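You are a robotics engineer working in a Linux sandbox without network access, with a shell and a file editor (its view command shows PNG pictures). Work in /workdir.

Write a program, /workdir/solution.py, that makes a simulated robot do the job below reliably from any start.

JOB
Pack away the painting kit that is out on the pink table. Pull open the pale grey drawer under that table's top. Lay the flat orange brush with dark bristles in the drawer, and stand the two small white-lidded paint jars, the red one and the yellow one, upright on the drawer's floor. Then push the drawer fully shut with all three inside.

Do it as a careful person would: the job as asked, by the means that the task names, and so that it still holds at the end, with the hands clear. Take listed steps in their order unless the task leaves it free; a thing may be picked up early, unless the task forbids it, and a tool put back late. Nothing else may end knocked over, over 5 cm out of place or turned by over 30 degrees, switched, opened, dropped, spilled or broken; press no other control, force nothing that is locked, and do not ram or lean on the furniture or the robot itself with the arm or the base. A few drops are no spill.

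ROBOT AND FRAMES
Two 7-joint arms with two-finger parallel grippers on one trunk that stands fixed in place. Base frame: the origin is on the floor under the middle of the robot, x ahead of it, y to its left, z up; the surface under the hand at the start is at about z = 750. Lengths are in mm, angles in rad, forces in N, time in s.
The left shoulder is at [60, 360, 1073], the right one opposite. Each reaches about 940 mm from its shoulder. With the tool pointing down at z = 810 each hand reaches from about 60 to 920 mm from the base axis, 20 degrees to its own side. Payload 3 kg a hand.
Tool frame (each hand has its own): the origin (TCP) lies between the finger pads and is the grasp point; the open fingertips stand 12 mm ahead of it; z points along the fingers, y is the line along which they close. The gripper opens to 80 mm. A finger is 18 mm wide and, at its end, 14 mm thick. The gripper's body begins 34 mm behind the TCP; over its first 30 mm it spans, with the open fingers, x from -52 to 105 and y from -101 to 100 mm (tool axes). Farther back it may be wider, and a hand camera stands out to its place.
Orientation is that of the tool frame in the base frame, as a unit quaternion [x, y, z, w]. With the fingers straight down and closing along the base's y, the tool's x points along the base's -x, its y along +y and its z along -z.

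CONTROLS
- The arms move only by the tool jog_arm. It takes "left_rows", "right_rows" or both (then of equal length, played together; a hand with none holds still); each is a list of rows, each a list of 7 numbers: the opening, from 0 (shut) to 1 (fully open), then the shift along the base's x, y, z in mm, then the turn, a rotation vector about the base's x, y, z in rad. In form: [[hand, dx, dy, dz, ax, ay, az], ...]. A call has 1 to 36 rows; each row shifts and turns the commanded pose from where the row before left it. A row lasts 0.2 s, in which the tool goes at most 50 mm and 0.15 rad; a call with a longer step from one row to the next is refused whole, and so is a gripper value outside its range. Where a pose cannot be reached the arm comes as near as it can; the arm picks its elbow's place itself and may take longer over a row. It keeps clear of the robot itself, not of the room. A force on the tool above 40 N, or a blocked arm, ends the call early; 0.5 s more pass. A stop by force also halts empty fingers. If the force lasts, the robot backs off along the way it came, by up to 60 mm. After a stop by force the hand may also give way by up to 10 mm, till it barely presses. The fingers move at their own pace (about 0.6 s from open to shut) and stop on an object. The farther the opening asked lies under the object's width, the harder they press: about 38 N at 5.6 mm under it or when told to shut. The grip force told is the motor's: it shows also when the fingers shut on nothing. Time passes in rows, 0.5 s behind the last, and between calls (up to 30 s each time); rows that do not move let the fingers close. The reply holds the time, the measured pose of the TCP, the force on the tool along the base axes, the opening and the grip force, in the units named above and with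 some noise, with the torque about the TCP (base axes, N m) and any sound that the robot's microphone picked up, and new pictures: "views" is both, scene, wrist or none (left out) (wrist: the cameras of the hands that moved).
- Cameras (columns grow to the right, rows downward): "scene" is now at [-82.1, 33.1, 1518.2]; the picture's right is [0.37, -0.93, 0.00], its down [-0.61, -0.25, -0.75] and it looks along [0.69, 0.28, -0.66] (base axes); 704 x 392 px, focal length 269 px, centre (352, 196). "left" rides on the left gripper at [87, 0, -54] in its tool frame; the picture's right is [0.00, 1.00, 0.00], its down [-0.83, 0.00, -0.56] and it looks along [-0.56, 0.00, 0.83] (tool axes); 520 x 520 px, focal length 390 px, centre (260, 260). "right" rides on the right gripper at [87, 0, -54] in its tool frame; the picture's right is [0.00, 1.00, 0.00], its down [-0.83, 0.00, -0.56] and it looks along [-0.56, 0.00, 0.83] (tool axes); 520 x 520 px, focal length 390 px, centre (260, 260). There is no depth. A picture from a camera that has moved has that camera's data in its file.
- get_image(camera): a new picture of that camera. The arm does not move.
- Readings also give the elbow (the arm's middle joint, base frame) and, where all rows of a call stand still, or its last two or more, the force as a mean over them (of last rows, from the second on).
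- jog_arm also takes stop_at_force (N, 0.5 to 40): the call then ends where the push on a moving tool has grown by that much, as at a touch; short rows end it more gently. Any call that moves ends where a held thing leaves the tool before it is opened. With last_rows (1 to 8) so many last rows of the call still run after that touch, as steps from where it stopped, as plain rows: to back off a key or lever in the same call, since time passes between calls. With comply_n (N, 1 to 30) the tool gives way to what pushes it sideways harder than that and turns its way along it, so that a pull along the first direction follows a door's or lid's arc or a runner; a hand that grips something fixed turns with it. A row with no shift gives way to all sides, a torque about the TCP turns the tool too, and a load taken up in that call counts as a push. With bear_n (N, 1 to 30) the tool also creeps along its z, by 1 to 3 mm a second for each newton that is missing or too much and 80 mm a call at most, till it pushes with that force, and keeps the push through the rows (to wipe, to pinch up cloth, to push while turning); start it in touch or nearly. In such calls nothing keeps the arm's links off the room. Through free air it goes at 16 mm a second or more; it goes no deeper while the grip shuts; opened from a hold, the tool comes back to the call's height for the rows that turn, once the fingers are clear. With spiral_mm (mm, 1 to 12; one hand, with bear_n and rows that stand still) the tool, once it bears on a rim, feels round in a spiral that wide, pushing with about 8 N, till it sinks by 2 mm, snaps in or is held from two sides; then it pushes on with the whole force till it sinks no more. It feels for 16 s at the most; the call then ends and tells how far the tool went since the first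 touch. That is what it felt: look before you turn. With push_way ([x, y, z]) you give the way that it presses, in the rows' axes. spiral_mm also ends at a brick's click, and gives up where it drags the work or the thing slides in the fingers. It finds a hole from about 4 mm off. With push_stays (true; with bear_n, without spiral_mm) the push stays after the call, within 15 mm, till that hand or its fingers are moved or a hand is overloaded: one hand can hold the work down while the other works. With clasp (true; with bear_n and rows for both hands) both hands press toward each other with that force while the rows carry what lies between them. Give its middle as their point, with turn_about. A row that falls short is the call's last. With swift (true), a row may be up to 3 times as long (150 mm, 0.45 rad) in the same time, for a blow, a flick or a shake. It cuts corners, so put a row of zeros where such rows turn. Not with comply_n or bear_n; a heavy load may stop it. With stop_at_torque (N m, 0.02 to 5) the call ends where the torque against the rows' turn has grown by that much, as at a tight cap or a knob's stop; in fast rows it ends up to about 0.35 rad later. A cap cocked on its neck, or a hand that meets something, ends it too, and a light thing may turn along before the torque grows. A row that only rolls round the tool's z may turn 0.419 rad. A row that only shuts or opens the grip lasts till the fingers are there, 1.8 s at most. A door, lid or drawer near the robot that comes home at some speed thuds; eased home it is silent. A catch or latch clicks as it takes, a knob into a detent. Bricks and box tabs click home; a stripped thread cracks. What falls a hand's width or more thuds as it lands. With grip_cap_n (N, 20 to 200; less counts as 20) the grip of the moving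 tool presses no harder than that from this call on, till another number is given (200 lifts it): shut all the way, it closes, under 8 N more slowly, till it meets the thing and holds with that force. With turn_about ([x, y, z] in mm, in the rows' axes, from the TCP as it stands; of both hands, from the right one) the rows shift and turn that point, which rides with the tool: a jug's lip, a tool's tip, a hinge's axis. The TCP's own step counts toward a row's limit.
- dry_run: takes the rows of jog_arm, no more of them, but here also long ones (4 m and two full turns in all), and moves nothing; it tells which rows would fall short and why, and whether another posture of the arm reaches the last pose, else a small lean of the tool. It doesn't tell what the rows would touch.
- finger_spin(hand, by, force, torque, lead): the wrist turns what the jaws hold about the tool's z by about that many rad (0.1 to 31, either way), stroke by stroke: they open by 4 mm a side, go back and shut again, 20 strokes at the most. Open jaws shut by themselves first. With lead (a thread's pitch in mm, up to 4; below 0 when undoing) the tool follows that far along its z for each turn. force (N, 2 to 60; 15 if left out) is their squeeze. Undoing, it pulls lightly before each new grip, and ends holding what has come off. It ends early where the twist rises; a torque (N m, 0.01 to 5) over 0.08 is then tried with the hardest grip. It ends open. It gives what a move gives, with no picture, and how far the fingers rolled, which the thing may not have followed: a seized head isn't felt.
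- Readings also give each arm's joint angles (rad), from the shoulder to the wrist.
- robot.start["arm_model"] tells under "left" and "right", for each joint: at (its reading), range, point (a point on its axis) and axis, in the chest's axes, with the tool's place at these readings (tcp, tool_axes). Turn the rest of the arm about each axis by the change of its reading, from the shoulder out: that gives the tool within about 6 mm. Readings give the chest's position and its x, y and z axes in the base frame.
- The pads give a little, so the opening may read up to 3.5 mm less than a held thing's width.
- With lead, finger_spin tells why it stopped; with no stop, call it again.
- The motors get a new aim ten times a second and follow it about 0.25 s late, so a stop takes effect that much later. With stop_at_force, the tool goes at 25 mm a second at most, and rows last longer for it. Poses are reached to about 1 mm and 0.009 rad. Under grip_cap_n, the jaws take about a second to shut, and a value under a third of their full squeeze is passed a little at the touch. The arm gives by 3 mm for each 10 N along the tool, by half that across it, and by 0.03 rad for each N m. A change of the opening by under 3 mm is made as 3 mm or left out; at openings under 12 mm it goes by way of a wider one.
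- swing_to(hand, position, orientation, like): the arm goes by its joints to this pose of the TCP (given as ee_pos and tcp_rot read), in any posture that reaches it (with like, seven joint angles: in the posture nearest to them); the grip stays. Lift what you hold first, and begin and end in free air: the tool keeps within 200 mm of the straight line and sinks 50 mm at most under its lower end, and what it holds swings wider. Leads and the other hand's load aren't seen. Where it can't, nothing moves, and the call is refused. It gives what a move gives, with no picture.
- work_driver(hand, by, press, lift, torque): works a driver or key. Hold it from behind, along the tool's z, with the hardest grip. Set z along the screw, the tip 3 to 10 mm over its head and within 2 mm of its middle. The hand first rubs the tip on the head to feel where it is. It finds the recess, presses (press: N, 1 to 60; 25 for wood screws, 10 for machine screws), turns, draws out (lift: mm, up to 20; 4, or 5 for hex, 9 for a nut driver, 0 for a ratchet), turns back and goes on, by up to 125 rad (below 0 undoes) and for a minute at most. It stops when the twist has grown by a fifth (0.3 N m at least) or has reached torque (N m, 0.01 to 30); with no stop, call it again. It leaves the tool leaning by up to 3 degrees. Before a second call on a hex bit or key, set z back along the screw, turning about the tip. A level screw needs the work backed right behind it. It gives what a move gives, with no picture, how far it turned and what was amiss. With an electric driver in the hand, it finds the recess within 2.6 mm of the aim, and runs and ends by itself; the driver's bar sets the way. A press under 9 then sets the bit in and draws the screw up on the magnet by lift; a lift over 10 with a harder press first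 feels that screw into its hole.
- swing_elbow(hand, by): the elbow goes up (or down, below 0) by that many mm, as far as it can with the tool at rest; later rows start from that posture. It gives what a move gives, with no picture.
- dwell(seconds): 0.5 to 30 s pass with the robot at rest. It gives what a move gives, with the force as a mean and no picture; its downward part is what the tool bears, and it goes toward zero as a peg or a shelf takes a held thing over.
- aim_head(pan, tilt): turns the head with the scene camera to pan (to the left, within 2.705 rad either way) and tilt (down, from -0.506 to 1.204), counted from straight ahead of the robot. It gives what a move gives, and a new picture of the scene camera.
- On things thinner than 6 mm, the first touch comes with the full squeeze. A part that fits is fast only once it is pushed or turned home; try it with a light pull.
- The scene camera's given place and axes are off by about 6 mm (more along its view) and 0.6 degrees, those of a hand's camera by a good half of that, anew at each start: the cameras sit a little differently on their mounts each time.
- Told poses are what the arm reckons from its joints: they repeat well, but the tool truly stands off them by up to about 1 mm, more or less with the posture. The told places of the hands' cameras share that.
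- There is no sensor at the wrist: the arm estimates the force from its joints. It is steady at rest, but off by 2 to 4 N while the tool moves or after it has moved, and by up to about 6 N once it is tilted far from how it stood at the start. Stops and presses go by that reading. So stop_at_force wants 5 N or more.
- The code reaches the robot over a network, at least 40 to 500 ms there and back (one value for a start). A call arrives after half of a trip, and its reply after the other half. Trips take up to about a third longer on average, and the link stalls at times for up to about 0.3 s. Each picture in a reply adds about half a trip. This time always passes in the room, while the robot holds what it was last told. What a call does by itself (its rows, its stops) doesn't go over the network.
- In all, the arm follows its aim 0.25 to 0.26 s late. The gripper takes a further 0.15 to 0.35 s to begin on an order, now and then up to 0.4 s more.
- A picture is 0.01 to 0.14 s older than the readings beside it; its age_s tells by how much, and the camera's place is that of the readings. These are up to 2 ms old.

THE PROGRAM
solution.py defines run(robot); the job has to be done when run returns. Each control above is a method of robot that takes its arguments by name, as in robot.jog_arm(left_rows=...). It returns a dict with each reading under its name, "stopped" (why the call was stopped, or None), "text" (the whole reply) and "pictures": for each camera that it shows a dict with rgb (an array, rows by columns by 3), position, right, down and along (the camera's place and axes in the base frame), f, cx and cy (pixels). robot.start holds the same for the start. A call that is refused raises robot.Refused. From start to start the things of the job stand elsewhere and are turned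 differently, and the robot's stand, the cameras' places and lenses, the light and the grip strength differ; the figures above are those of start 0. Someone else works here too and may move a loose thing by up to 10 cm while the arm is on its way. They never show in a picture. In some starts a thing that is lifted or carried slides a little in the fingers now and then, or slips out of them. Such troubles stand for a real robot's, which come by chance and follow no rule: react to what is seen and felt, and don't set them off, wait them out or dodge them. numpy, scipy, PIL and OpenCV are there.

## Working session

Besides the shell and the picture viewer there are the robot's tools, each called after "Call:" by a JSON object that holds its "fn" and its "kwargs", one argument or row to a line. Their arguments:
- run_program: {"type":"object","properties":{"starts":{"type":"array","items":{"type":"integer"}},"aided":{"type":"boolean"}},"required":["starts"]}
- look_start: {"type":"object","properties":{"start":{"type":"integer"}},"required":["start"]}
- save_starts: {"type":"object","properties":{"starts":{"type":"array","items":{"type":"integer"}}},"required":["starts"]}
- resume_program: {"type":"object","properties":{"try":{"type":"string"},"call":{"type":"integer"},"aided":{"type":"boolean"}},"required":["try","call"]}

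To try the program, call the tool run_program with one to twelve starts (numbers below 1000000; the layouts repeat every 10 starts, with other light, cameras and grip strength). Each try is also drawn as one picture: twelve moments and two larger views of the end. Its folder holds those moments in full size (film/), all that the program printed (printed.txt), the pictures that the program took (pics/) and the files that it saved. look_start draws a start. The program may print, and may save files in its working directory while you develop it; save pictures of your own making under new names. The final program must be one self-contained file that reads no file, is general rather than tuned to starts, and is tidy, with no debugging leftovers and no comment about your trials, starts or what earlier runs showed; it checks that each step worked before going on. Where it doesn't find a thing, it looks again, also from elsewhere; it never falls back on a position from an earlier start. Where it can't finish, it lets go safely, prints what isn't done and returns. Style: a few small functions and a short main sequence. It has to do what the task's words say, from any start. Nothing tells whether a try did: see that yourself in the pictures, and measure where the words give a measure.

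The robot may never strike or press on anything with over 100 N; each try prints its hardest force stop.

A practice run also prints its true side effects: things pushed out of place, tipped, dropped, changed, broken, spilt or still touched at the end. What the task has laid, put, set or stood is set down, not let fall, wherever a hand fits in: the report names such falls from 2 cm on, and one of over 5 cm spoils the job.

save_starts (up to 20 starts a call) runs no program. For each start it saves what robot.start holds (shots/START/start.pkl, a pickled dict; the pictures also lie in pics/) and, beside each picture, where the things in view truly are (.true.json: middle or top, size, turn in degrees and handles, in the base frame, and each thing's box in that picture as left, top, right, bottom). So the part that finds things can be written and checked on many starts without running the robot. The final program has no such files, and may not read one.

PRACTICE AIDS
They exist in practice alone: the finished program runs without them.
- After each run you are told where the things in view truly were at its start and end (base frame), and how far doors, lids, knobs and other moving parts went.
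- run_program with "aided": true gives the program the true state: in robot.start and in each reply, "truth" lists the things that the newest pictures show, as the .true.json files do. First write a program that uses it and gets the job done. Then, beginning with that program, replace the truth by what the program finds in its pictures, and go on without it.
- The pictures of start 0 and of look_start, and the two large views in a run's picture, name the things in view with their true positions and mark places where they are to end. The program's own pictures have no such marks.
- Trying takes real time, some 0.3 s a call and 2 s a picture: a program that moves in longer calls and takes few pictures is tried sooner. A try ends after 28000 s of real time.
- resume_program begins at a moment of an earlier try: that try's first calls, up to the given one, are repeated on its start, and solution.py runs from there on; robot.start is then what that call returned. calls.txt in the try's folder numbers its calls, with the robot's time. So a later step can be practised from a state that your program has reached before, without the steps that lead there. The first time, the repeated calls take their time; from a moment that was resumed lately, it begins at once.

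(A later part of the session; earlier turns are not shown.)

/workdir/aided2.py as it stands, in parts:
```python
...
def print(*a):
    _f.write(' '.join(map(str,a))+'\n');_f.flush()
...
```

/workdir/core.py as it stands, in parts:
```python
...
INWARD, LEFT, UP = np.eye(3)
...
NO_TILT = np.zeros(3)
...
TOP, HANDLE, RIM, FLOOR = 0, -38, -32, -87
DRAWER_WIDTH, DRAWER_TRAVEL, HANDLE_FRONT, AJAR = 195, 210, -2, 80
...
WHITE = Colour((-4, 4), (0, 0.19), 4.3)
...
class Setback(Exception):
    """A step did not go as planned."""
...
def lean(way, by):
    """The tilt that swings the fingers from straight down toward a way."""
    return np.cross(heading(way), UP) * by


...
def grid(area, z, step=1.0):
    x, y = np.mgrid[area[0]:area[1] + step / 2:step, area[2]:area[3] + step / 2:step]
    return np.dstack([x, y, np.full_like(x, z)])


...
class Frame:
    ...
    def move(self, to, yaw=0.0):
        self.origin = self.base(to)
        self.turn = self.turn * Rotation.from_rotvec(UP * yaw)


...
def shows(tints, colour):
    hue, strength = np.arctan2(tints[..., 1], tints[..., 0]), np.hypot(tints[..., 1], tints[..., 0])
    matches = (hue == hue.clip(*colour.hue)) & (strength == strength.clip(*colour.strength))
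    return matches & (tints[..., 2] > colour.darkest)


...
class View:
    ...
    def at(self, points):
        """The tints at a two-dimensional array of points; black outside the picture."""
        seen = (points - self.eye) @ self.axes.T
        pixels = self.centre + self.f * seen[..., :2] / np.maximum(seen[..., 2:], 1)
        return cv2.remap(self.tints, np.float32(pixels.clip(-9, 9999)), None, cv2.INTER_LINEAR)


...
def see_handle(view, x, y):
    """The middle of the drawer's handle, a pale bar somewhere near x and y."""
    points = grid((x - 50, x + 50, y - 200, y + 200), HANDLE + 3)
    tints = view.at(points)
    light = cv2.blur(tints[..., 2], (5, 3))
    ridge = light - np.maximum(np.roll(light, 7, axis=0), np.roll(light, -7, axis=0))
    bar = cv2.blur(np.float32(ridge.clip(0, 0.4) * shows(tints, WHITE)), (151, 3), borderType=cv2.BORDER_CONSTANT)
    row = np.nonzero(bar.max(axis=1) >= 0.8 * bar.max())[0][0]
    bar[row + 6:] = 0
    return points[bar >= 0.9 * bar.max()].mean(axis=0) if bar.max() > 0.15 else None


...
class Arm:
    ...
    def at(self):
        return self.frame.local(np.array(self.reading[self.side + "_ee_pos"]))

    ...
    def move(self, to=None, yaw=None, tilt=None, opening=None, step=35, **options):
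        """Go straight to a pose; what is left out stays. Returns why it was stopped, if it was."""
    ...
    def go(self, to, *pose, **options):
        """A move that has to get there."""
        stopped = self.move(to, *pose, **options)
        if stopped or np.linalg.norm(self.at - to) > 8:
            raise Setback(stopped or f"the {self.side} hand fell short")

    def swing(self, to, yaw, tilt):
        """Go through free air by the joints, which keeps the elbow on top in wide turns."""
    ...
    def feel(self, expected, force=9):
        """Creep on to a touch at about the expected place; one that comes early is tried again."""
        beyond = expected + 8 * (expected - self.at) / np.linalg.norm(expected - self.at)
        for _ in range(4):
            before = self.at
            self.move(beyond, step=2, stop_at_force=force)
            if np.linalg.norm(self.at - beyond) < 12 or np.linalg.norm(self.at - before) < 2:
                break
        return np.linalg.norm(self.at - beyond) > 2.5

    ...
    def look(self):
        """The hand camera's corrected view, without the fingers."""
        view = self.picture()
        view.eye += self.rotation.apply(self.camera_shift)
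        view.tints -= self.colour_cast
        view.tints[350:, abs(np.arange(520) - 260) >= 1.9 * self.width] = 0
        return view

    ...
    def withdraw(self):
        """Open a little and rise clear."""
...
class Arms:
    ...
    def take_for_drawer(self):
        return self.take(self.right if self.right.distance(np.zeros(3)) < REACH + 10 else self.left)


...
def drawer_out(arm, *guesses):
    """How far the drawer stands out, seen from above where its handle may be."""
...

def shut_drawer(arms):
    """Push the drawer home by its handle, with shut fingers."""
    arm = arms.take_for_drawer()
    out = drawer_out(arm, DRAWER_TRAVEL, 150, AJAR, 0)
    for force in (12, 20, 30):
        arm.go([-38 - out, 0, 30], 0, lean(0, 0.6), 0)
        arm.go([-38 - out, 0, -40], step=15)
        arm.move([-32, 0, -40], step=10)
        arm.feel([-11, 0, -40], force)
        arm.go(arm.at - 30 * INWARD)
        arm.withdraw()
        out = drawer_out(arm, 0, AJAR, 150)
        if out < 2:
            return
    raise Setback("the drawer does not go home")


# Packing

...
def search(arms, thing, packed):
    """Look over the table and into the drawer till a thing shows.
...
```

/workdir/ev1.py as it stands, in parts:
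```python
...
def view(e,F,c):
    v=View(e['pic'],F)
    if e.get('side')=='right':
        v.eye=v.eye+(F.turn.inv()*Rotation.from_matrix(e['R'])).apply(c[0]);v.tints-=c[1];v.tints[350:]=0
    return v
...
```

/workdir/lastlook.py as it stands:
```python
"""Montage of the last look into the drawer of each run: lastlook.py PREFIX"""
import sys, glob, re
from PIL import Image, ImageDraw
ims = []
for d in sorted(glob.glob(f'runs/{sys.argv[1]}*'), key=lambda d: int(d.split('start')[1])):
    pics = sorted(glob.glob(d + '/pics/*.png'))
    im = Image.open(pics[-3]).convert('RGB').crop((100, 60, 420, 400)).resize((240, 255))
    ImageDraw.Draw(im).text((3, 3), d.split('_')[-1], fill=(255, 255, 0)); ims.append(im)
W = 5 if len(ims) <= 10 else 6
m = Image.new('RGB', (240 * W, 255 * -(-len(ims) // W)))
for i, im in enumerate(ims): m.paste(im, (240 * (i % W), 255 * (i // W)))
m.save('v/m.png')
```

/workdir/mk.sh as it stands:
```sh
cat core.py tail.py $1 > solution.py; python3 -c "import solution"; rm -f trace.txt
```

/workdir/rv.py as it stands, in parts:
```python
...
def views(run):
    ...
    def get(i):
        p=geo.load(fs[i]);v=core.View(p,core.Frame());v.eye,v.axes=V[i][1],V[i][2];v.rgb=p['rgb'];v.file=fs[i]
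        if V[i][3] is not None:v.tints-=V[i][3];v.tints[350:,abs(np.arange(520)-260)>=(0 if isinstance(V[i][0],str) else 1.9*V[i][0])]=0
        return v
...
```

View /workdir/v/m.png

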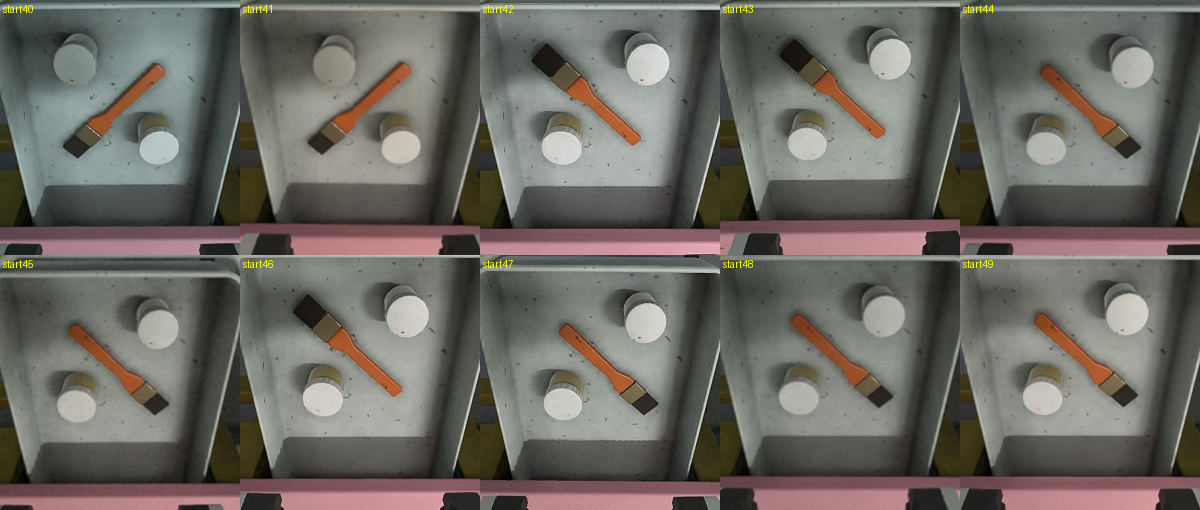

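```bash
cd /workdir && cat rv.py | head -30; cat > ev7.py <<'EOF'
import re, glob, sys, numpy as np, cv2, rv, core
from core import *
from PIL import Image
def profile(view, x, y):
    points = grid((x - 50, x + 50, y - 200, y + 200), HANDLE + 3)
    tints = view.at(points)
    light = cv2.blur(tints[..., 2], (5, 3))
    ridge = light - np.maximum(np.roll(light, 7, axis=0), np.roll(light, -7, axis=0))
    bar = cv2.blur(np.float32(ridge.clip(0, 0.4) * shows(tints, WHITE)), (151, 3), borderType=cv2.BORDER_CONSTANT)
    return points[:, 0, 0], bar.max(axis=1)
for d in sorted(glob.glob('runs/02[0-9]*') + glob.glob('runs/01[6-9]*') + glob.glob('runs/014*')):
    L = open(d + '/trace.txt').read().split('\n'); get, n = rv.views(d.split('/')[1]); out = []
    for i, l in enumerate(L):
        m = re.search(r'=see_handle \(\. (-?\d+) (-?\d+)\)', l)
        if m and 'drawer_out' in L[i + 1]:
            k = int(L[i - 1].split()[-1]); x, p = profile(get(k), int(m.group(1)), 0)
            peaks = [j for j in range(1, 100) if p[j] >= p[max(j - 6, 0):j + 7].max() and p[j] > 0.07]
            out.append(' '.join(f'{x[j]:.0f}:{p[j]*100:.0f}' for j in peaks))
    print(d[5:], ' | '.join(out))
EOF
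python3 ev7.py; python3 - <<'EOF'
import glob
from PIL import Image
m = Image.new('RGB', (1040, 520))
for i, r in enumerate(('023_start43', '023_start44')):
    m.paste(Image.open(sorted(glob.glob(f'/workdir/runs/{r}/pics/*.png'))[-2]).convert('RGB'), (520 * i, 0))
m.save('/workdir/v/m.png')
EOF
```

```text
import glob,pickle,numpy as np,cv2,geo,core
def views(run):
    V=pickle.load(open(f'/workdir/runs/{run}/views.pkl','rb'));fs=[f for f in sorted(glob.glob(f'/workdir/runs/{run}/pics/*.png')) if 'scene' not in f and '/000_' not in f]
    assert len(V)==len(fs),(len(V),len(fs))
    def get(i):
        p=geo.load(fs[i]);v=core.View(p,core.Frame());v.eye,v.axes=V[i][1],V[i][2];v.rgb=p['rgb'];v.file=fs[i]
        if V[i][3] is not None:v.tints-=V[i][3];v.tints[350:,abs(np.arange(520)-260)>=(0 if isinstance(V[i][0],str) else 1.9*V[i][0])]=0
        return v
    return get,len(V)
014_start21 -4:39 | -77:33 -60:8 | -212:31 | -212:34 -195:18 -165:11 | -3:39
014_start25 -4:38 | -78:30 -62:8 | -212:26 | -212:22 -195:20 -165:8 | -3:39
014_start28 -4:38 | -80:37 -64:9 | -210:30 -195:8 | -210:30 -195:19 -165:7 | -4:38
014_start30 -4:37 | -79:35 -62:9 | -212:29 -195:8 | -212:32 -195:21 -165:10 | -4:39
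014_start32 -4:38 | -77:27 -61:9 | -212:26
014_start33 -3:39 | -79:37 -62:11 | -212:34 -195:10 -165:8 | -212:34 -195:24 -165:12 | -3:39
016_start32 -4:38 | -78:31 -61:8 | -212:28 -194:8
016_start37 -4:37 | -78:31 -61:8 | -211:27 -194:7
017_start32 -3:38 | -79:33 -62:9 | -212:31 -194:8
017_start37 -4:38 | -77:32 -62:10 | -213:33 -195:8 | -212:34 -195:20 -165:10 | -3:38
018_start32 -4:38 | -78:32 -61:9 | -211:27 -194:8
018_start33 -4:39 | -80:36 -63:9 | -212:32 -195:10 | -211:27 -194:29 -165:8 | -4:39
019_start10 -4:38 | -80:35 -63:8 | -212:35 -194:9 | -211:34 -194:21 -165:8 | -4:38
019_start18 -4:39 | -76:31 -60:9 | -212:37 -195:8 | -212:35 -195:21 -165:7 | -3:39
020_start10 -3:39 | -81:36 -64:10 | -212:34 -195:10 | -212:35 -195:25 -165:8 | -3:38
020_start18 -4:39 | -76:31 -60:9 | -212:37 -195:8 | -212:37 -195:19 | -3:39
021_start10 -4:38 | -80:34 -63:8 | -212:33 -194:10 | -212:36 -195:21 -165:8 | -3:39
021_start16 -3:39 | -80:38 -64:15 | -212:36 -195:8 | -212:38 -195:25 -165:9 | -3:39
022_start13 -3:39 | -79:36 -62:13 | -211:35 -195:8 | -211:36 -195:17 -165:10 | -3:39
023_start40 -4:37 | -79:32 -63:8 | -212:35 -195:8 | -211:34 -194:20 -165:7 | -3:38
023_start41 -3:39 | -78:31 -61:10 | -211:29 -194:10 | -211:26 -194:21 -165:8 | -3:38
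023_start42 -4:38 | -78:33 -61:8 | -212:32 -195:8 | -212:34 -195:25 -165:7 | -4:39
023_start43 -4:38 | -76:29 -61:9 | -212:25 -195:9 -165:7 | -212:20 -195:25 -165:9 | -4:38
023_start44 -4:38 | -76:32 -62:9 | -212:29 -195:8 | -209:27 -195:20 -165:8 | -4:38
023_start45 -3:39 | -80:35 -64:9 | -212:26 -194:8 | -212:29 -195:19 -165:8 | -4:39
023_start46 -3:39 | -81:37 -64:9 | -212:37 -195:9 | -212:38 -195:25 -165:11 | -4:39
023_start47 -4:37 | -79:35 -62:10 | -212:34 -195:8 | -212:36 -195:20 | -3:39
023_start48 -4:38 | -78:32 -62:10 | -212:34 -195:9 | -212:35 -195:21 | -4:38
023_start49 -4:38 | -76:35 -59:10 | -212:38 -195:8 | -212:38 -195:20 | -3:39
```

View /workdir/v/m.png

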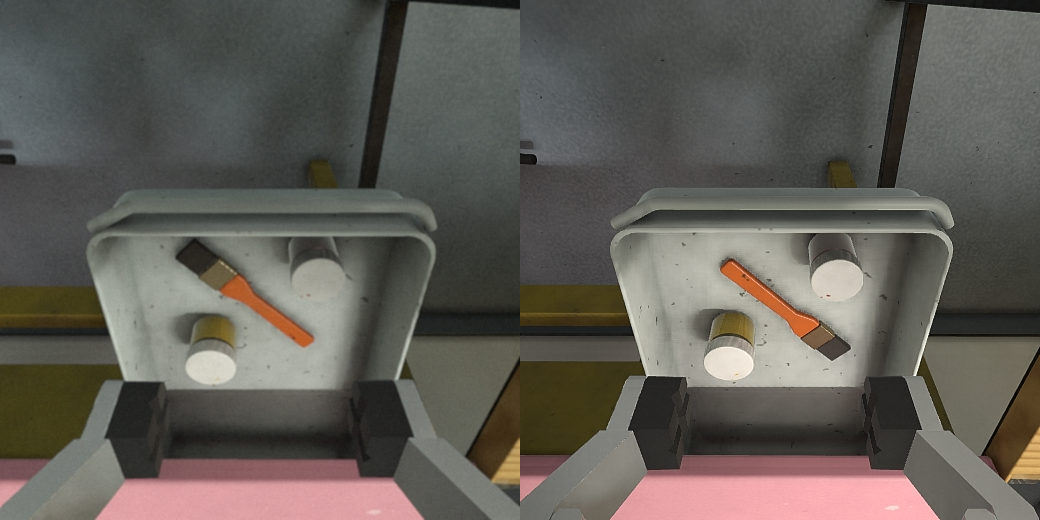

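```bash
cd /workdir && cp core.py core_v023.py && python3 - <<'EOF'
s = open('core.py').read()
def rep(a, b, n=1):
    global s
    assert s.count(a) == n, (a, s.count(a))
    s = s.replace(a, b)
rep('bar.max(axis=1) >= 0.8 * bar.max()', 'bar.max(axis=1) >= 0.65 * bar.max()')
rep('bar[row + 6:] = 0', 'bar[row + 7:] = 0')
rep('''    """The middle of the drawer's handle, a pale bar somewhere near x and y."""''', '''    """The middle of the drawer's handle, the foremost pale bar near x and y."""''')
rep('self.move(beyond, step=2, stop_at_force=force)', 'self.move(beyond, step=1.5, stop_at_force=force)')
i = s.index('def shut_drawer('); j = s.index('# Packing')
s = s[:i] + '''def shut_drawer(arms):
    """Push the drawer home by its handle, with shut fingers; harder, if it is not home yet."""
    arm, before_handle = arms.take_for_drawer(), -38 - DRAWER_TRAVEL
    for force in (12, 20, 30):
        arm.swing([-DRAWER_TRAVEL, 0, 90], 0, NO_TILT)
        arm.go([before_handle, 0, 30], 0, lean(0, 0.6), 0)
        arm.go([before_handle, 0, -40], step=15)
        arm.move([-32, 0, -40], step=10)
        arm.feel([-11, 0, -40], force)
        arm.go(arm.at - 30 * INWARD)
        arm.withdraw()
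        if drawer_out(arm, 0, AJAR, 150) < 3:
            return
    raise Setback("the drawer does not go home")


''' + s[j:]
open('core.py', 'w').write(s)
EOF
sed -i 's/pics\[-3\]/pics[-2]/' lastlook.py; sh mk.sh
sed -n '/^def pull_handle/,/^def shut_drawer/p' core.py | head -50; sed -n '/    def feel/,/    def picture/p' core.py
```

```text
def pull_handle(arm, out):
    """Pinch the handle from the front and pull the drawer ajar."""
    bar = np.array([HANDLE_FRONT - out, 0, HANDLE])
    yaw, tilt = -np.pi / 2 * arm.sign, lean(0, np.pi / 2 + 0.25)
    ahead = attitude(yaw, tilt).apply(UP)
    arm.go([-100, 0, 90], yaw, NO_TILT)
    arm.go([-80 - out / 2, 0, 0], tilt=lean(0, 1.5))
    arm.go(bar - 30 * ahead, yaw, tilt, 20)
    arm.feel(bar - 5 * ahead)
    arm.move(opening=0)
    if not 3 < arm.width < 9:
        raise Setback("the handle is not between the fingers")
    arm.move(arm.at - (AJAR - out) * INWARD, step=10, comply_n=5)
    arm.withdraw()


def pull_front(arm, out):
    """Reach in behind the drawer's front and draw it out to its stop."""
    arm.go([32 - out, 0, 30], 0, NO_TILT, 0)
    arm.go([32 - out, 0, -30], step=8, stop_at_force=12)
    arm.go([-172, 0, -30], step=12)
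    arm.feel([-186, 0, -30], 12)
    arm.go(arm.at + 10 * INWARD)
    arm.withdraw()


def open_drawer(arms):
    """Pull the drawer right out, and centre the frame between its walls."""
    arm = arms.take_for_drawer()
    out = drawer_out(arm, 0, AJAR, 150, DRAWER_TRAVEL)
    if out < AJAR - 12:
        pull_handle(arm, out)
        out = drawer_out(arm, AJAR, 0)
    if AJAR - 12 <= out < DRAWER_TRAVEL - 10:
        pull_front(arm, out)
        out = drawer_out(arm, DRAWER_TRAVEL, 150, AJAR)
    if out < DRAWER_TRAVEL - 10:
        raise Setback("the drawer has not come out far enough")
    arms.frame.move(LEFT * see_rims(arm.look_from(OVER_DRAWER)))


def shut_drawer(arms):
    def feel(self, expected, force=9):
        """Creep on to a touch at about the expected place; one that comes early is tried again."""
        beyond = expected + 8 * (expected - self.at) / np.linalg.norm(expected - self.at)
        for _ in range(4):
            before = self.at
            self.move(beyond, step=1.5, stop_at_force=force)
            if np.linalg.norm(self.at - beyond) < 12 or np.linalg.norm(self.at - before) < 2:
                break
        return np.linalg.norm(self.at - beyond) > 2.5

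    def picture(self):
```

Call:
{"fn": "run_program", "kwargs": {
  "starts": [150,251,352,453,554,655,756,857,958,1059]
}}

```text
start 150: the program ran to its end; ended at 275 s after 146 calls; force stops 0; side effects: none; picture: runs/024_start150/film.png
truly, at the start (base frame, mm): pink table drawer middle [777.0, 137.0, 675.0], slid to 0.0 (shut 0.0, open 210.0); orange flat brush middle [780.0, 10.0, 753.0], turned -63.0 degrees; red paint jar middle [880.0, -120.0, 768.0], turned -90.0 degrees; yellow paint jar middle [860.0, 30.0, 768.0], turned -90.0 degrees; candle tin middle [609.0, 388.0, 763.0], turned -90.0 degrees; tweezers leaf middle [655.0, 351.0, 755.0], turned to -0.0 degrees (shut 6.0, open 0.0); steel tweezers middle [668.0, 342.0, 754.0], turned 1.0 degrees; candle tin middle [687.0, 389.0, 763.0], turned -90.0 degrees; candle tin middle [622.0, 450.0, 763.0], turned -90.0 degrees; curled wax shaving middle [703.0, 317.0, 751.0], turned -67.0 degrees; curled wax shaving middle [709.0, 327.0, 751.0], turned -42.0 degrees; candle tin middle [689.0, 450.0, 763.0], turned -90.0 degrees; curled wax shaving middle [716.0, 317.0, 751.0], turned 55.0 degrees; curled wax shaving middle [727.0, 329.0, 751.0], turned -2.0 degrees; curled wax shaving middle [728.0, 365.0, 751.0], turned 53.0 degrees; curled wax shaving middle [729.0, 318.0, 751.0], turned 81.0 degrees
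truly, at the end (base frame, mm): pink table drawer middle [777.0, 137.0, 675.0], slid to -0.0 (shut 0.0, open 210.0); orange flat brush middle [739.0, 126.0, 667.0], turned -45.0 degrees; red paint jar middle [680.0, 98.0, 682.0], turned -109.0 degrees; yellow paint jar middle [759.0, 169.0, 682.0], turned -67.0 degrees; candle tin middle [605.0, 511.0, 763.0], turned -90.0 degrees; candle tin middle [609.0, 572.0, 763.0], turned -90.0 degrees; candle tin middle [622.0, 450.0, 763.0], turned -90.0 degrees; candle tin middle [609.0, 388.0, 763.0], turned -90.0 degrees; candle tin middle [625.0, 638.0, 763.0], turned -90.0 degrees; candle tin middle [692.0, 511.0, 763.0], turned -90.0 degrees; candle tin middle [689.0, 450.0, 763.0], turned -90.0 degrees; candle tin middle [690.0, 572.0, 763.0], turned -90.0 degrees; steel tweezers middle [668.0, 342.0, 754.0], turned 1.0 degrees; hot plate dial middle [625.0, 729.0, 778.0], turned to 0.0 degrees (shut 0.0, open 243.0); candle tin middle [687.0, 389.0, 763.0], turned -90.0 degrees; candle tin middle [687.0, 633.0, 763.0], turned -90.0 degrees
truly, parts that move: pink table drawer slides from 0 (shut) to 210 (open) mm: 0 at the start, 0 to 210 on the way, -0 at the end; tweezers leaf turns from 6 (shut) to 0 (open) degrees: -0 at the start, -0 to -0 on the way, -0 at the end; hot plate dial turns from 0 (shut) to 243 (open) degrees: 0 at the start, 0 to 0 on the way, 0 at the end; clear craft case lid turns from 0 (shut) to 170 (open) degrees: -0 at the start, -0 to -0 on the way, -0 at the end; bright pink case lid turns from 0 (shut) to 170 (open) degrees: 0 at the start, 0 to 0 on the way, 0 at the end; upper organiser drawer slides from 0 (shut) to 62 (open) mm: 0 at the start, 0 to 0 on the way, 0 at the end; pale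 pink case lid turns from 0 (shut) to 170 (open) degrees: 0 at the start, 0 to 0 on the way, 0 at the end; lower organiser drawer slides from 0 (shut) to 62 (open) mm: 0 at the start, 0 to 0 on the way, 0 at the end

start 251: the program ran to its end; ended at 311 s after 166 calls; force stops 0; side effects: jar i was dropped, not set down; picture: runs/024_start251/film.png
truly, at the start (base frame, mm): pink table drawer middle [727.0, 187.0, 675.0], slid to 0.0 (shut 0.0, open 210.0); orange flat brush middle [686.0, 143.0, 753.0], turned -126.0 degrees; red paint jar middle [830.0, -70.0, 768.0], turned -90.0 degrees; yellow paint jar middle [810.0, 80.0, 768.0], turned -90.0 degrees; red paint jar lid middle [830.0, -70.0, 784.0], turned -90.0 degrees; boxed eraser middle [810.0, -210.0, 762.0], turned -90.0 degrees; candle tin middle [559.0, 438.0, 763.0], turned -90.0 degrees; steel tweezers middle [618.0, 392.0, 754.0], turned 1.0 degrees; tweezers leaf middle [605.0, 401.0, 755.0], turned to -0.0 degrees (shut 6.0, open 0.0); yellow paint jar lid middle [810.0, 80.0, 784.0], turned -90.0 degrees; curled wax shaving middle [653.0, 367.0, 751.0], turned -67.0 degrees; candle tin middle [637.0, 439.0, 763.0], turned -90.0 degrees; curled wax shaving middle [659.0, 377.0, 751.0], turned -42.0 degrees; candle tin middle [572.0, 500.0, 763.0], turned -90.0 degrees; curled wax shaving middle [677.0, 379.0, 751.0], turned -2.0 degrees; curled wax shaving middle [678.0, 415.0, 751.0], turned 53.0 degrees
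truly, at the end (base frame, mm): pink table drawer middle [727.0, 187.0, 675.0], slid to -0.0 (shut 0.0, open 210.0); orange flat brush middle [688.0, 178.0, 667.0], turned -46.0 degrees; red paint jar middle [632.0, 151.0, 682.0], turned -111.0 degrees; yellow paint jar middle [706.0, 251.0, 682.0], turned -71.0 degrees; candle tin middle [555.0, 561.0, 763.0], turned -90.0 degrees; candle tin middle [559.0, 438.0, 763.0], turned -90.0 degrees; candle tin middle [572.0, 500.0, 763.0], turned -90.0 degrees; candle tin middle [559.0, 622.0, 763.0], turned -90.0 degrees; tweezers leaf middle [605.0, 401.0, 755.0], turned to -0.0 degrees (shut 6.0, open 0.0); steel tweezers middle [618.0, 392.0, 754.0], turned 1.0 degrees; candle tin middle [639.0, 500.0, 763.0], turned -90.0 degrees; candle tin middle [637.0, 439.0, 763.0], turned -90.0 degrees; candle tin middle [642.0, 561.0, 763.0], turned -90.0 degrees; candle tin middle [575.0, 688.0, 763.0], turned -90.0 degrees; candle tin middle [640.0, 622.0, 763.0], turned -90.0 degrees; curled wax shaving middle [653.0, 367.0, 751.0], turned -67.0 degrees
truly, parts that move: pink table drawer slides from 0 (shut) to 210 (open) mm: 0 at the start, 0 to 210 on the way, -0 at the end; tweezers leaf turns from 6 (shut) to 0 (open) degrees: -0 at the start, -0 to -0 on the way, -0 at the end; clear craft case lid turns from 0 (shut) to 170 (open) degrees: -0 at the start, -0 to -0 on the way, -0 at the end; upper organiser drawer slides from 0 (shut) to 62 (open) mm: 0 at the start, 0 to 0 on the way, 0 at the end; lower organiser drawer slides from 0 (shut) to 62 (open) mm: 0 at the start, 0 to 0 on the way, 0 at the end; bright pink case lid turns from 0 (shut) to 170 (open) degrees: 0 at the start, 0 to 0 on the way, 0 at the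 end; pale pink case lid turns from 0 (shut) to 170 (open) degrees: 0 at the start, 0 to 0 on the way, 0 at the end
Setback: the orange brush is no longer where it was

start 352: the program ran to its end; ended at 200 s after 103 calls; force stops 0; side effects: none; picture: runs/024_start352/film.png
truly, at the start (base frame, mm): pink table drawer middle [682.0, -346.0, 675.0], slid to 0.0 (shut 0.0, open 210.0); orange flat brush middle [439.0, -494.0, 753.0], turned -165.0 degrees; red paint jar middle [573.0, -601.0, 768.0], turned -135.0 degrees; yellow paint jar middle [665.0, -481.0, 768.0], turned -135.0 degrees; red paint jar lid middle [573.0, -601.0, 784.0], turned -135.0 degrees; boxed eraser middle [460.0, -686.0, 762.0], turned -135.0 degrees; yellow paint jar lid middle [665.0, -481.0, 784.0], turned -135.0 degrees; candle tin middle [740.0, -50.0, 763.0], turned -135.0 degrees; toy frog middle [640.0, -777.0, 814.0], turned -149.0 degrees; steel tweezers middle [750.0, -124.0, 754.0], turned -44.0 degrees; tweezers leaf middle [746.0, -109.0, 755.0], turned to -0.0 degrees (shut 6.0, open 0.0); toy crab middle [724.0, -687.0, 797.0], turned -143.0 degrees; curled wax shaving middle [757.0, -167.0, 751.0], turned -112.0 degrees; toy lamb middle [750.0, -662.0, 796.0], turned -143.0 degrees; candle tin middle [793.0, -15.0, 763.0], turned -135.0 degrees; curled wax shaving middle [768.0, -164.0, 751.0], turned -87.0 degrees
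truly, at the end (base frame, mm): pink table drawer middle [682.0, -346.0, 675.0], slid to -0.0 (shut 0.0, open 210.0); boxed eraser middle [460.0, -686.0, 762.0], turned -135.0 degrees; toy frog middle [640.0, -777.0, 814.0], turned -149.0 degrees; toy mouse middle [680.0, -745.0, 803.0], turned -149.0 degrees; toy crab middle [724.0, -687.0, 797.0], turned -143.0 degrees; toy duck middle [706.0, -723.0, 792.0], turned -143.0 degrees
truly, parts that move: pink table drawer slides from 0 (shut) to 210 (open) mm: 0 at the start, 0 to 210 on the way, -0 at the end; tweezers leaf turns from 6 (shut) to 0 (open) degrees: -0 at the start, -0 to -0 on the way, -0 at the end; bright pink case lid turns from 0 (shut) to 170 (open) degrees: 0 at the start, 0 to 0 on the way, 0 at the end; clear craft case lid turns from 0 (shut) to 170 (open) degrees: -0 at the start, -0 to -0 on the way, -0 at the end; pale pink case lid turns from 0 (shut) to 170 (open) degrees: 0 at the start, 0 to 0 on the way, 0 at the end; upper organiser drawer slides from 0 (shut) to 62 (open) mm: 0 at the start, 0 to 0 on the way, 0 at the end; lower organiser drawer slides from 0 (shut) to 62 (open) mm: 0 at the start, 0 to 0 on the way, 0 at the end

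start 453: the program ran to its end; ended at 241 s after 126 calls; force stops 0; side effects: none; picture: runs/024_start453/film.png
truly, at the start (base frame, mm): pink table drawer middle [727.0, 237.0, 675.0], slid to 0.0 (shut 0.0, open 210.0); orange flat brush middle [616.0, 7.0, 753.0], turned -117.0 degrees; red paint jar middle [830.0, -20.0, 768.0], turned -90.0 degrees; yellow paint jar middle [810.0, 130.0, 768.0], turned -90.0 degrees; steel tweezers middle [618.0, 442.0, 754.0], turned 1.0 degrees; tweezers leaf middle [605.0, 450.0, 755.0], turned to -0.0 degrees (shut 6.0, open 0.0); candle tin middle [559.0, 488.0, 763.0], turned -90.0 degrees; curled wax shaving middle [653.0, 417.0, 751.0], turned -67.0 degrees; curled wax shaving middle [659.0, 426.0, 751.0], turned -42.0 degrees; curled wax shaving middle [666.0, 417.0, 751.0], turned 55.0 degrees; curled wax shaving middle [677.0, 429.0, 751.0], turned -2.0 degrees; candle tin middle [637.0, 489.0, 763.0], turned -90.0 degrees; curled wax shaving middle [688.0, 418.0, 751.0], turned 105.0 degrees; candle tin middle [572.0, 550.0, 763.0], turned -90.0 degrees; curled wax shaving middle [678.0, 465.0, 751.0], turned 53.0 degrees; curled wax shaving middle [715.0, 436.0, 751.0], turned 45.0 degrees
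truly, at the end (base frame, mm): pink table drawer middle [727.0, 237.0, 675.0], slid to -0.0 (shut 0.0, open 210.0); orange flat brush middle [678.0, 231.0, 667.0], turned -135.0 degrees; red paint jar middle [630.0, 272.0, 682.0], turned -118.0 degrees; yellow paint jar middle [709.0, 200.0, 682.0], turned -72.0 degrees; candle tin middle [559.0, 488.0, 763.0], turned -90.0 degrees; candle tin middle [572.0, 550.0, 763.0], turned -90.0 degrees; candle tin middle [555.0, 611.0, 763.0], turned -90.0 degrees; tweezers leaf middle [605.0, 450.0, 755.0], turned to -0.0 degrees (shut 6.0, open 0.0); steel tweezers middle [618.0, 442.0, 754.0], turned 1.0 degrees; candle tin middle [559.0, 672.0, 763.0], turned -90.0 degrees; candle tin middle [637.0, 489.0, 763.0], turned -90.0 degrees; candle tin middle [639.0, 550.0, 763.0], turned -90.0 degrees; candle tin middle [643.0, 611.0, 763.0], turned -90.0 degrees; curled wax shaving middle [653.0, 417.0, 751.0], turned -67.0 degrees; curled wax shaving middle [659.0, 426.0, 751.0], turned -42.0 degrees; curled wax shaving middle [677.0, 429.0, 751.0], turned -2.0 degrees
truly, parts that move: pink table drawer slides from 0 (shut) to 210 (open) mm: 0 at the start, 0 to 210 on the way, -0 at the end; tweezers leaf turns from 6 (shut) to 0 (open) degrees: -0 at the start, -0 to -0 on the way, -0 at the end; clear craft case lid turns from 0 (shut) to 170 (open) degrees: -0 at the start, -0 to -0 on the way, -0 at the end; bright pink case lid turns from 0 (shut) to 170 (open) degrees: 0 at the start, 0 to 0 on the way, 0 at the end; pale pink case lid turns from 0 (shut) to 170 (open) degrees: 0 at the start, 0 to 0 on the way, 0 at the end

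start 554: the program ran to its end; ended at 266 s after 158 calls; force stops 0; side effects: none; picture: runs/024_start554/film.png
truly, at the start (base frame, mm): pink table drawer middle [727.0, 187.0, 675.0], slid to 0.0 (shut 0.0, open 210.0); orange flat brush middle [649.0, -229.0, 753.0], turned -42.0 degrees; red paint jar middle [830.0, -70.0, 768.0], turned -90.0 degrees; yellow paint jar middle [810.0, 80.0, 768.0], turned -90.0 degrees; boxed eraser middle [810.0, -210.0, 762.0], turned -90.0 degrees; red paint jar lid middle [830.0, -70.0, 784.0], turned -90.0 degrees; steel tweezers middle [618.0, 392.0, 754.0], turned 1.0 degrees; tweezers leaf middle [605.0, 400.0, 755.0], turned to -0.0 degrees (shut 6.0, open 0.0); candle tin middle [559.0, 438.0, 763.0], turned -90.0 degrees; curled wax shaving middle [653.0, 367.0, 751.0], turned -67.0 degrees; curled wax shaving middle [659.0, 376.0, 751.0], turned -42.0 degrees; curled wax shaving middle [666.0, 367.0, 751.0], turned 55.0 degrees; yellow paint jar lid middle [810.0, 80.0, 784.0], turned -90.0 degrees; curled wax shaving middle [677.0, 379.0, 751.0], turned -2.0 degrees; candle tin middle [637.0, 439.0, 763.0], turned -90.0 degrees; toy frog middle [1002.0, -147.0, 814.0], turned -104.0 degrees
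truly, at the end (base frame, mm): pink table drawer middle [727.0, 187.0, 675.0], slid to -0.0 (shut 0.0, open 210.0); orange flat brush middle [689.0, 191.0, 667.0], turned 45.0 degrees; red paint jar middle [631.0, 221.0, 682.0], turned -114.0 degrees; yellow paint jar middle [709.0, 148.0, 682.0], turned -66.0 degrees; candle tin middle [555.0, 561.0, 763.0], turned -90.0 degrees; candle tin middle [559.0, 438.0, 763.0], turned -90.0 degrees; candle tin middle [572.0, 500.0, 763.0], turned -90.0 degrees; candle tin middle [559.0, 622.0, 763.0], turned -90.0 degrees; steel tweezers middle [618.0, 392.0, 754.0], turned 1.0 degrees; candle tin middle [639.0, 500.0, 763.0], turned -90.0 degrees; candle tin middle [637.0, 439.0, 763.0], turned -90.0 degrees; candle tin middle [643.0, 561.0, 763.0], turned -90.0 degrees; candle tin middle [575.0, 688.0, 763.0], turned -90.0 degrees; candle tin middle [640.0, 622.0, 763.0], turned -90.0 degrees; curled wax shaving middle [653.0, 367.0, 751.0], turned -67.0 degrees; curled wax shaving middle [659.0, 376.0, 751.0], turned -42.0 degrees
truly, parts that move: pink table drawer slides from 0 (shut) to 210 (open) mm: 0 at the start, 0 to 210 on the way, -0 at the end; tweezers leaf turns from 6 (shut) to 0 (open) degrees: -0 at the start, -0 to -0 on the way, -0 at the end; clear craft case lid turns from 0 (shut) to 170 (open) degrees: -0 at the start, -0 to -0 on the way, -0 at the end; bright pink case lid turns from 0 (shut) to 170 (open) degrees: 0 at the start, 0 to 0 on the way, 0 at the end; pale pink case lid turns from 0 (shut) to 170 (open) degrees: 0 at the start, 0 to 0 on the way, 0 at the end; upper organiser drawer slides from 0 (shut) to 62 (open) mm: 0 at the start, 0 to 0 on the way, 0 at the end
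Setback: the orange brush is no longer where it was

start 655: the program ran to its end; ended at 261 s after 146 calls; force stops 0; side effects: none; picture: runs/024_start655/film.png
truly, at the start (base frame, mm): pink table drawer middle [727.0, 187.0, 675.0], slid to 0.0 (shut 0.0, open 210.0); orange flat brush middle [681.0, -179.0, 753.0], turned 77.0 degrees; red paint jar middle [830.0, -70.0, 768.0], turned -90.0 degrees; yellow paint jar middle [810.0, 80.0, 768.0], turned -90.0 degrees; candle tin middle [559.0, 438.0, 763.0], turned -90.0 degrees; steel tweezers middle [618.0, 392.0, 754.0], turned 1.0 degrees; tweezers leaf middle [605.0, 400.0, 755.0], turned to -0.0 degrees (shut 6.0, open 0.0); candle tin middle [637.0, 439.0, 763.0], turned -90.0 degrees; candle tin middle [572.0, 500.0, 763.0], turned -90.0 degrees; curled wax shaving middle [653.0, 367.0, 751.0], turned -67.0 degrees; curled wax shaving middle [659.0, 376.0, 751.0], turned -42.0 degrees; curled wax shaving middle [666.0, 367.0, 751.0], turned 55.0 degrees; curled wax shaving middle [677.0, 379.0, 751.0], turned -2.0 degrees; curled wax shaving middle [679.0, 368.0, 751.0], turned 81.0 degrees; curled wax shaving middle [678.0, 415.0, 751.0], turned 53.0 degrees; candle tin middle [639.0, 500.0, 763.0], turned -90.0 degrees
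truly, at the end (base frame, mm): pink table drawer middle [727.0, 187.0, 675.0], slid to -0.0 (shut 0.0, open 210.0); orange flat brush middle [689.0, 191.0, 667.0], turned 45.0 degrees; red paint jar middle [631.0, 219.0, 682.0], turned -116.0 degrees; yellow paint jar middle [709.0, 156.0, 682.0], turned -72.0 degrees; candle tin middle [555.0, 561.0, 763.0], turned -90.0 degrees; candle tin middle [559.0, 438.0, 763.0], turned -90.0 degrees; candle tin middle [572.0, 500.0, 763.0], turned -90.0 degrees; candle tin middle [559.0, 622.0, 763.0], turned -90.0 degrees; tweezers leaf middle [605.0, 400.0, 755.0], turned to -0.0 degrees (shut 6.0, open 0.0); steel tweezers middle [618.0, 392.0, 754.0], turned 1.0 degrees; candle tin middle [639.0, 500.0, 763.0], turned -90.0 degrees; candle tin middle [637.0, 439.0, 763.0], turned -90.0 degrees; candle tin middle [643.0, 561.0, 763.0], turned -90.0 degrees; candle tin middle [575.0, 688.0, 763.0], turned -90.0 degrees; candle tin middle [640.0, 622.0, 763.0], turned -90.0 degrees; curled wax shaving middle [653.0, 367.0, 751.0], turned -67.0 degrees
truly, parts that move: pink table drawer slides from 0 (shut) to 210 (open) mm: 0 at the start, 0 to 210 on the way, -0 at the end; tweezers leaf turns from 6 (shut) to 0 (open) degrees: -0 at the start, -0 to -0 on the way, -0 at the end; clear craft case lid turns from 0 (shut) to 170 (open) degrees: -0 at the start, -0 to -0 on the way, -0 at the end; bright pink case lid turns from 0 (shut) to 170 (open) degrees: 0 at the start, 0 to 0 on the way, 0 at the end; pale pink case lid turns from 0 (shut) to 170 (open) degrees: 0 at the start, 0 to 0 on the way, 0 at the end

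start 756: the program ran to its end; ended at 195 s after 113 calls; force stops 0; side effects: none; picture: runs/024_start756/film.png
truly, at the start (base frame, mm): pink table drawer middle [646.0, -381.0, 675.0], slid to 0.0 (shut 0.0, open 210.0); orange flat brush middle [699.0, -484.0, 753.0], turned 123.0 degrees; red paint jar middle [538.0, -636.0, 768.0], turned -135.0 degrees; yellow paint jar middle [629.0, -516.0, 768.0], turned -135.0 degrees; yellow paint jar lid middle [629.0, -516.0, 784.0], turned -135.0 degrees; red paint jar lid middle [538.0, -636.0, 784.0], turned -135.0 degrees; candle tin middle [705.0, -85.0, 763.0], turned -135.0 degrees; steel tweezers middle [714.0, -160.0, 754.0], turned -44.0 degrees; tweezers leaf middle [711.0, -144.0, 755.0], turned to -0.0 degrees (shut 6.0, open 0.0); boxed eraser middle [424.0, -721.0, 762.0], turned -135.0 degrees
truly, at the end (base frame, mm): pink table drawer middle [646.0, -381.0, 675.0], slid to -0.0 (shut 0.0, open 210.0); boxed eraser middle [424.0, -721.0, 762.0], turned -135.0 degrees; toy frog middle [605.0, -812.0, 814.0], turned -149.0 degrees; toy crab middle [689.0, -723.0, 797.0], turned -143.0 degrees; toy mouse middle [645.0, -781.0, 803.0], turned -149.0 degrees; toy lamb middle [714.0, -697.0, 796.0], turned -143.0 degrees; toy duck middle [670.0, -758.0, 792.0], turned -143.0 degrees
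truly, parts that move: pink table drawer slides from 0 (shut) to 210 (open) mm: 0 at the start, 0 to 210 on the way, -0 at the end; tweezers leaf turns from 6 (shut) to 0 (open) degrees: -0 at the start, -0 to -0 on the way, -0 at the end; clear craft case lid turns from 0 (shut) to 170 (open) degrees: -0 at the start, -0 to -0 on the way, -0 at the end; pale pink case lid turns from 0 (shut) to 170 (open) degrees: 0 at the start, 0 to 0 on the way, 0 at the end; bright pink case lid turns from 0 (shut) to 170 (open) degrees: 0 at the start, 0 to 0 on the way, 0 at the end; upper organiser drawer slides from 0 (shut) to 62 (open) mm: 0 at the start, 0 to 0 on the way, 0 at the end; lower organiser drawer slides from 0 (shut) to 62 (open) mm: 0 at the start, 0 to 0 on the way, 0 at the end
Setback: the orange brush is no longer where it was

start 857: the program ran to its end; ended at 282 s after 144 calls; force stops 0; side effects: none; picture: runs/024_start857/film.png
truly, at the start (base frame, mm): pink table drawer middle [727.0, 137.0, 675.0], slid to 0.0 (shut 0.0, open 210.0); orange flat brush middle [698.0, -50.0, 753.0], turned -27.0 degrees; red paint jar middle [830.0, -120.0, 768.0], turned -90.0 degrees; yellow paint jar middle [810.0, 30.0, 768.0], turned -90.0 degrees; steel tweezers middle [618.0, 342.0, 754.0], turned 1.0 degrees; candle tin middle [559.0, 388.0, 763.0], turned -90.0 degrees; tweezers leaf middle [605.0, 351.0, 755.0], turned to -0.0 degrees (shut 6.0, open 0.0); red paint jar lid middle [830.0, -120.0, 784.0], turned -90.0 degrees; curled wax shaving middle [653.0, 317.0, 751.0], turned -67.0 degrees; curled wax shaving middle [659.0, 327.0, 751.0], turned -42.0 degrees; curled wax shaving middle [666.0, 317.0, 751.0],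 turned 55.0 degrees; boxed eraser middle [810.0, -260.0, 762.0], turned -90.0 degrees; candle tin middle [637.0, 389.0, 763.0], turned -90.0 degrees; curled wax shaving middle [677.0, 329.0, 751.0], turned -2.0 degrees; curled wax shaving middle [688.0, 318.0, 751.0], turned 105.0 degrees; candle tin middle [572.0, 450.0, 763.0], turned -90.0 degrees
truly, at the end (base frame, mm): pink table drawer middle [727.0, 137.0, 675.0], slid to -0.0 (shut 0.0, open 210.0); orange flat brush middle [690.0, 142.0, 667.0], turned 45.0 degrees; red paint jar middle [630.0, 171.0, 682.0], turned -112.0 degrees; yellow paint jar middle [709.0, 98.0, 682.0], turned -61.0 degrees; candle tin middle [555.0, 511.0, 763.0], turned -90.0 degrees; candle tin middle [559.0, 572.0, 763.0], turned -90.0 degrees; candle tin middle [572.0, 450.0, 763.0], turned -90.0 degrees; candle tin middle [559.0, 388.0, 763.0], turned -90.0 degrees; candle tin middle [575.0, 638.0, 763.0], turned -90.0 degrees; candle tin middle [642.0, 511.0, 763.0], turned -90.0 degrees; candle tin middle [639.0, 450.0, 763.0], turned -90.0 degrees; candle tin middle [640.0, 572.0, 763.0], turned -90.0 degrees; tweezers leaf middle [605.0, 351.0, 755.0], turned to -0.0 degrees (shut 6.0, open 0.0); candle tin middle [637.0, 389.0, 763.0], turned -90.0 degrees; steel tweezers middle [618.0, 342.0, 754.0], turned 1.0 degrees; hot plate dial middle [575.0, 729.0, 778.0], turned to 0.0 degrees (shut 0.0, open 243.0)
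truly, parts that move: pink table drawer slides from 0 (shut) to 210 (open) mm: 0 at the start, 0 to 210 on the way, -0 at the end; tweezers leaf turns from 6 (shut) to 0 (open) degrees: -0 at the start, -0 to -0 on the way, -0 at the end; clear craft case lid turns from 0 (shut) to 170 (open) degrees: -0 at the start, -0 to -0 on the way, -0 at the end; bright pink case lid turns from 0 (shut) to 170 (open) degrees: 0 at the start, 0 to 0 on the way, 0 at the end; pale pink case lid turns from 0 (shut) to 170 (open) degrees: 0 at the start, 0 to 0 on the way, 0 at the end; hot plate dial turns from 0 (shut) to 243 (open) degrees: 0 at the start, 0 to 0 on the way, 0 at the end

start 958: the program ran to its end; ended at 285 s after 144 calls; force stops 0; side effects: none; picture: runs/024_start958/film.png
truly, at the start (base frame, mm): pink table drawer middle [777.0, 137.0, 675.0], slid to 0.0 (shut 0.0, open 210.0); orange flat brush middle [763.0, -32.0, 753.0], turned 85.0 degrees; red paint jar middle [880.0, -120.0, 768.0], turned -90.0 degrees; yellow paint jar middle [860.0, 30.0, 768.0], turned -90.0 degrees; boxed eraser middle [860.0, -260.0, 762.0], turned -90.0 degrees; red paint jar lid middle [880.0, -120.0, 784.0], turned -90.0 degrees; candle tin middle [609.0, 388.0, 763.0], turned -90.0 degrees; steel tweezers middle [668.0, 342.0, 754.0], turned 1.0 degrees; tweezers leaf middle [655.0, 350.0, 755.0], turned to -0.0 degrees (shut 6.0, open 0.0); curled wax shaving middle [703.0, 317.0, 751.0], turned -67.0 degrees; curled wax shaving middle [709.0, 326.0, 751.0], turned -42.0 degrees; candle tin middle [687.0, 389.0, 763.0], turned -90.0 degrees; candle tin middle [622.0, 450.0, 763.0], turned -90.0 degrees; curled wax shaving middle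 [727.0, 329.0, 751.0], turned -2.0 degrees; curled wax shaving middle [728.0, 365.0, 751.0], turned 53.0 degrees; candle tin middle [689.0, 450.0, 763.0], turned -90.0 degrees
truly, at the end (base frame, mm): pink table drawer middle [777.0, 137.0, 675.0], slid to -0.0 (shut 0.0, open 210.0); orange flat brush middle [739.0, 140.0, 667.0], turned 45.0 degrees; red paint jar middle [680.0, 171.0, 682.0], turned -110.0 degrees; yellow paint jar middle [759.0, 98.0, 682.0], turned -74.0 degrees; candle tin middle [605.0, 511.0, 763.0], turned -90.0 degrees; candle tin middle [609.0, 572.0, 763.0], turned -90.0 degrees; candle tin middle [622.0, 450.0, 763.0], turned -90.0 degrees; candle tin middle [609.0, 388.0, 763.0], turned -90.0 degrees; candle tin middle [625.0, 638.0, 763.0], turned -90.0 degrees; candle tin middle [693.0, 511.0, 763.0], turned -90.0 degrees; candle tin middle [689.0, 450.0, 763.0], turned -90.0 degrees; candle tin middle [690.0, 572.0, 763.0], turned -90.0 degrees; tweezers leaf middle [655.0, 350.0, 755.0], turned to -0.0 degrees (shut 6.0, open 0.0); steel tweezers middle [668.0, 342.0, 754.0], turned 1.0 degrees; hot plate dial middle [625.0, 729.0, 778.0], turned to 0.0 degrees (shut 0.0, open 243.0); candle tin middle [687.0, 389.0, 763.0], turned -90.0 degrees
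truly, parts that move: pink table drawer slides from 0 (shut) to 210 (open) mm: 0 at the start, 0 to 210 on the way, -0 at the end; tweezers leaf turns from 6 (shut) to 0 (open) degrees: -0 at the start, -0 to -0 on the way, -0 at the end; hot plate dial turns from 0 (shut) to 243 (open) degrees: 0 at the start, 0 to 0 on the way, 0 at the end; clear craft case lid turns from 0 (shut) to 170 (open) degrees: -0 at the start, -0 to -0 on the way, -0 at the end; bright pink case lid turns from 0 (shut) to 170 (open) degrees: 0 at the start, 0 to 0 on the way, 0 at the end; upper organiser drawer slides from 0 (shut) to 62 (open) mm: 0 at the start, 0 to 0 on the way, 0 at the end; pale pink case lid turns from 0 (shut) to 170 (open) degrees: 0 at the start, 0 to 0 on the way, 0 at the end; lower organiser drawer slides from 0 (shut) to 62 (open) mm: 0 at the start, 0 to 0 on the way, 0 at the end

start 1059: the program ran to its end; ended at 225 s after 120 calls; force stops 0; side effects: none; picture: runs/024_start1059/film.png
truly, at the start (base frame, mm): pink table drawer middle [727.0, 87.0, 675.0], slid to 0.0 (shut 0.0, open 210.0); orange flat brush middle [637.0, 72.0, 753.0], turned 146.0 degrees; red paint jar middle [830.0, -170.0, 768.0], turned -90.0 degrees; yellow paint jar middle [810.0, -20.0, 768.0], turned -90.0 degrees; candle tin middle [559.0, 338.0, 763.0], turned -90.0 degrees; candle tin middle [637.0, 339.0, 763.0], turned -90.0 degrees; candle tin middle [572.0, 400.0, 763.0], turned -90.0 degrees; tweezers leaf middle [605.0, 300.0, 755.0], turned to -0.0 degrees (shut 6.0, open 0.0); steel tweezers middle [618.0, 292.0, 754.0], turned 1.0 degrees; candle tin middle [639.0, 400.0, 763.0], turned -90.0 degrees; curled wax shaving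 middle [659.0, 276.0, 751.0], turned -42.0 degrees; curled wax shaving middle [653.0, 267.0, 751.0], turned -67.0 degrees; curled wax shaving middle [678.0, 315.0, 751.0], turned 53.0 degrees; candle tin middle [555.0, 461.0, 763.0], turned -90.0 degrees; curled wax shaving middle [666.0, 267.0, 751.0], turned 55.0 degrees; curled wax shaving middle [687.0, 331.0, 751.0], turned 26.0 degrees
truly, at the end (base frame, mm): pink table drawer middle [727.0, 87.0, 675.0], slid to -0.0 (shut 0.0, open 210.0); orange flat brush middle [703.0, 113.0, 667.0], turned 54.0 degrees; candle tin middle [555.0, 461.0, 763.0], turned -90.0 degrees; candle tin middle [559.0, 522.0, 763.0], turned -90.0 degrees; candle tin middle [575.0, 588.0, 763.0], turned -90.0 degrees; candle tin middle [572.0, 400.0, 763.0], turned -90.0 degrees; candle tin middle [559.0, 338.0, 763.0], turned -90.0 degrees; hot plate dial middle [575.0, 679.0, 778.0], turned to 0.0 degrees (shut 0.0, open 243.0); candle tin middle [640.0, 522.0, 763.0], turned -90.0 degrees; candle tin middle [643.0, 461.0, 763.0], turned -90.0 degrees; candle tin middle [637.0, 583.0, 763.0], turned -90.0 degrees; candle tin middle [639.0, 400.0, 763.0], turned -90.0 degrees; steel melting pot middle [619.0, 729.0, 850.0], turned -97.0 degrees; candle tin middle [637.0, 339.0, 763.0], turned -90.0 degrees; tweezers leaf middle [605.0, 300.0, 755.0], turned to -0.0 degrees (shut 6.0, open 0.0); steel tweezers middle [618.0, 292.0, 754.0], turned 1.0 degrees
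truly, parts that move: pink table drawer slides from 0 (shut) to 210 (open) mm: 0 at the start, 0 to 210 on the way, -0 at the end; tweezers leaf turns from 6 (shut) to 0 (open) degrees: -0 at the start, -0 to -0 on the way, -0 at the end; hot plate dial turns from 0 (shut) to 243 (open) degrees: 0 at the start, 0 to 0 on the way, 0 at the end; clear craft case lid turns from 0 (shut) to 170 (open) degrees: -0 at the start, -0 to -0 on the way, -0 at the end; bright pink case lid turns from 0 (shut) to 170 (open) degrees: 0 at the start, 0 to 0 on the way, 0 at the end; pale pink case lid turns from 0 (shut) to 170 (open) degrees: 0 at the start, 0 to 0 on the way, 0 at the end; lower organiser drawer slides from 0 (shut) to 62 (open) mm: 0 at the start, 0 to 0 on the way, 0 at the end
```

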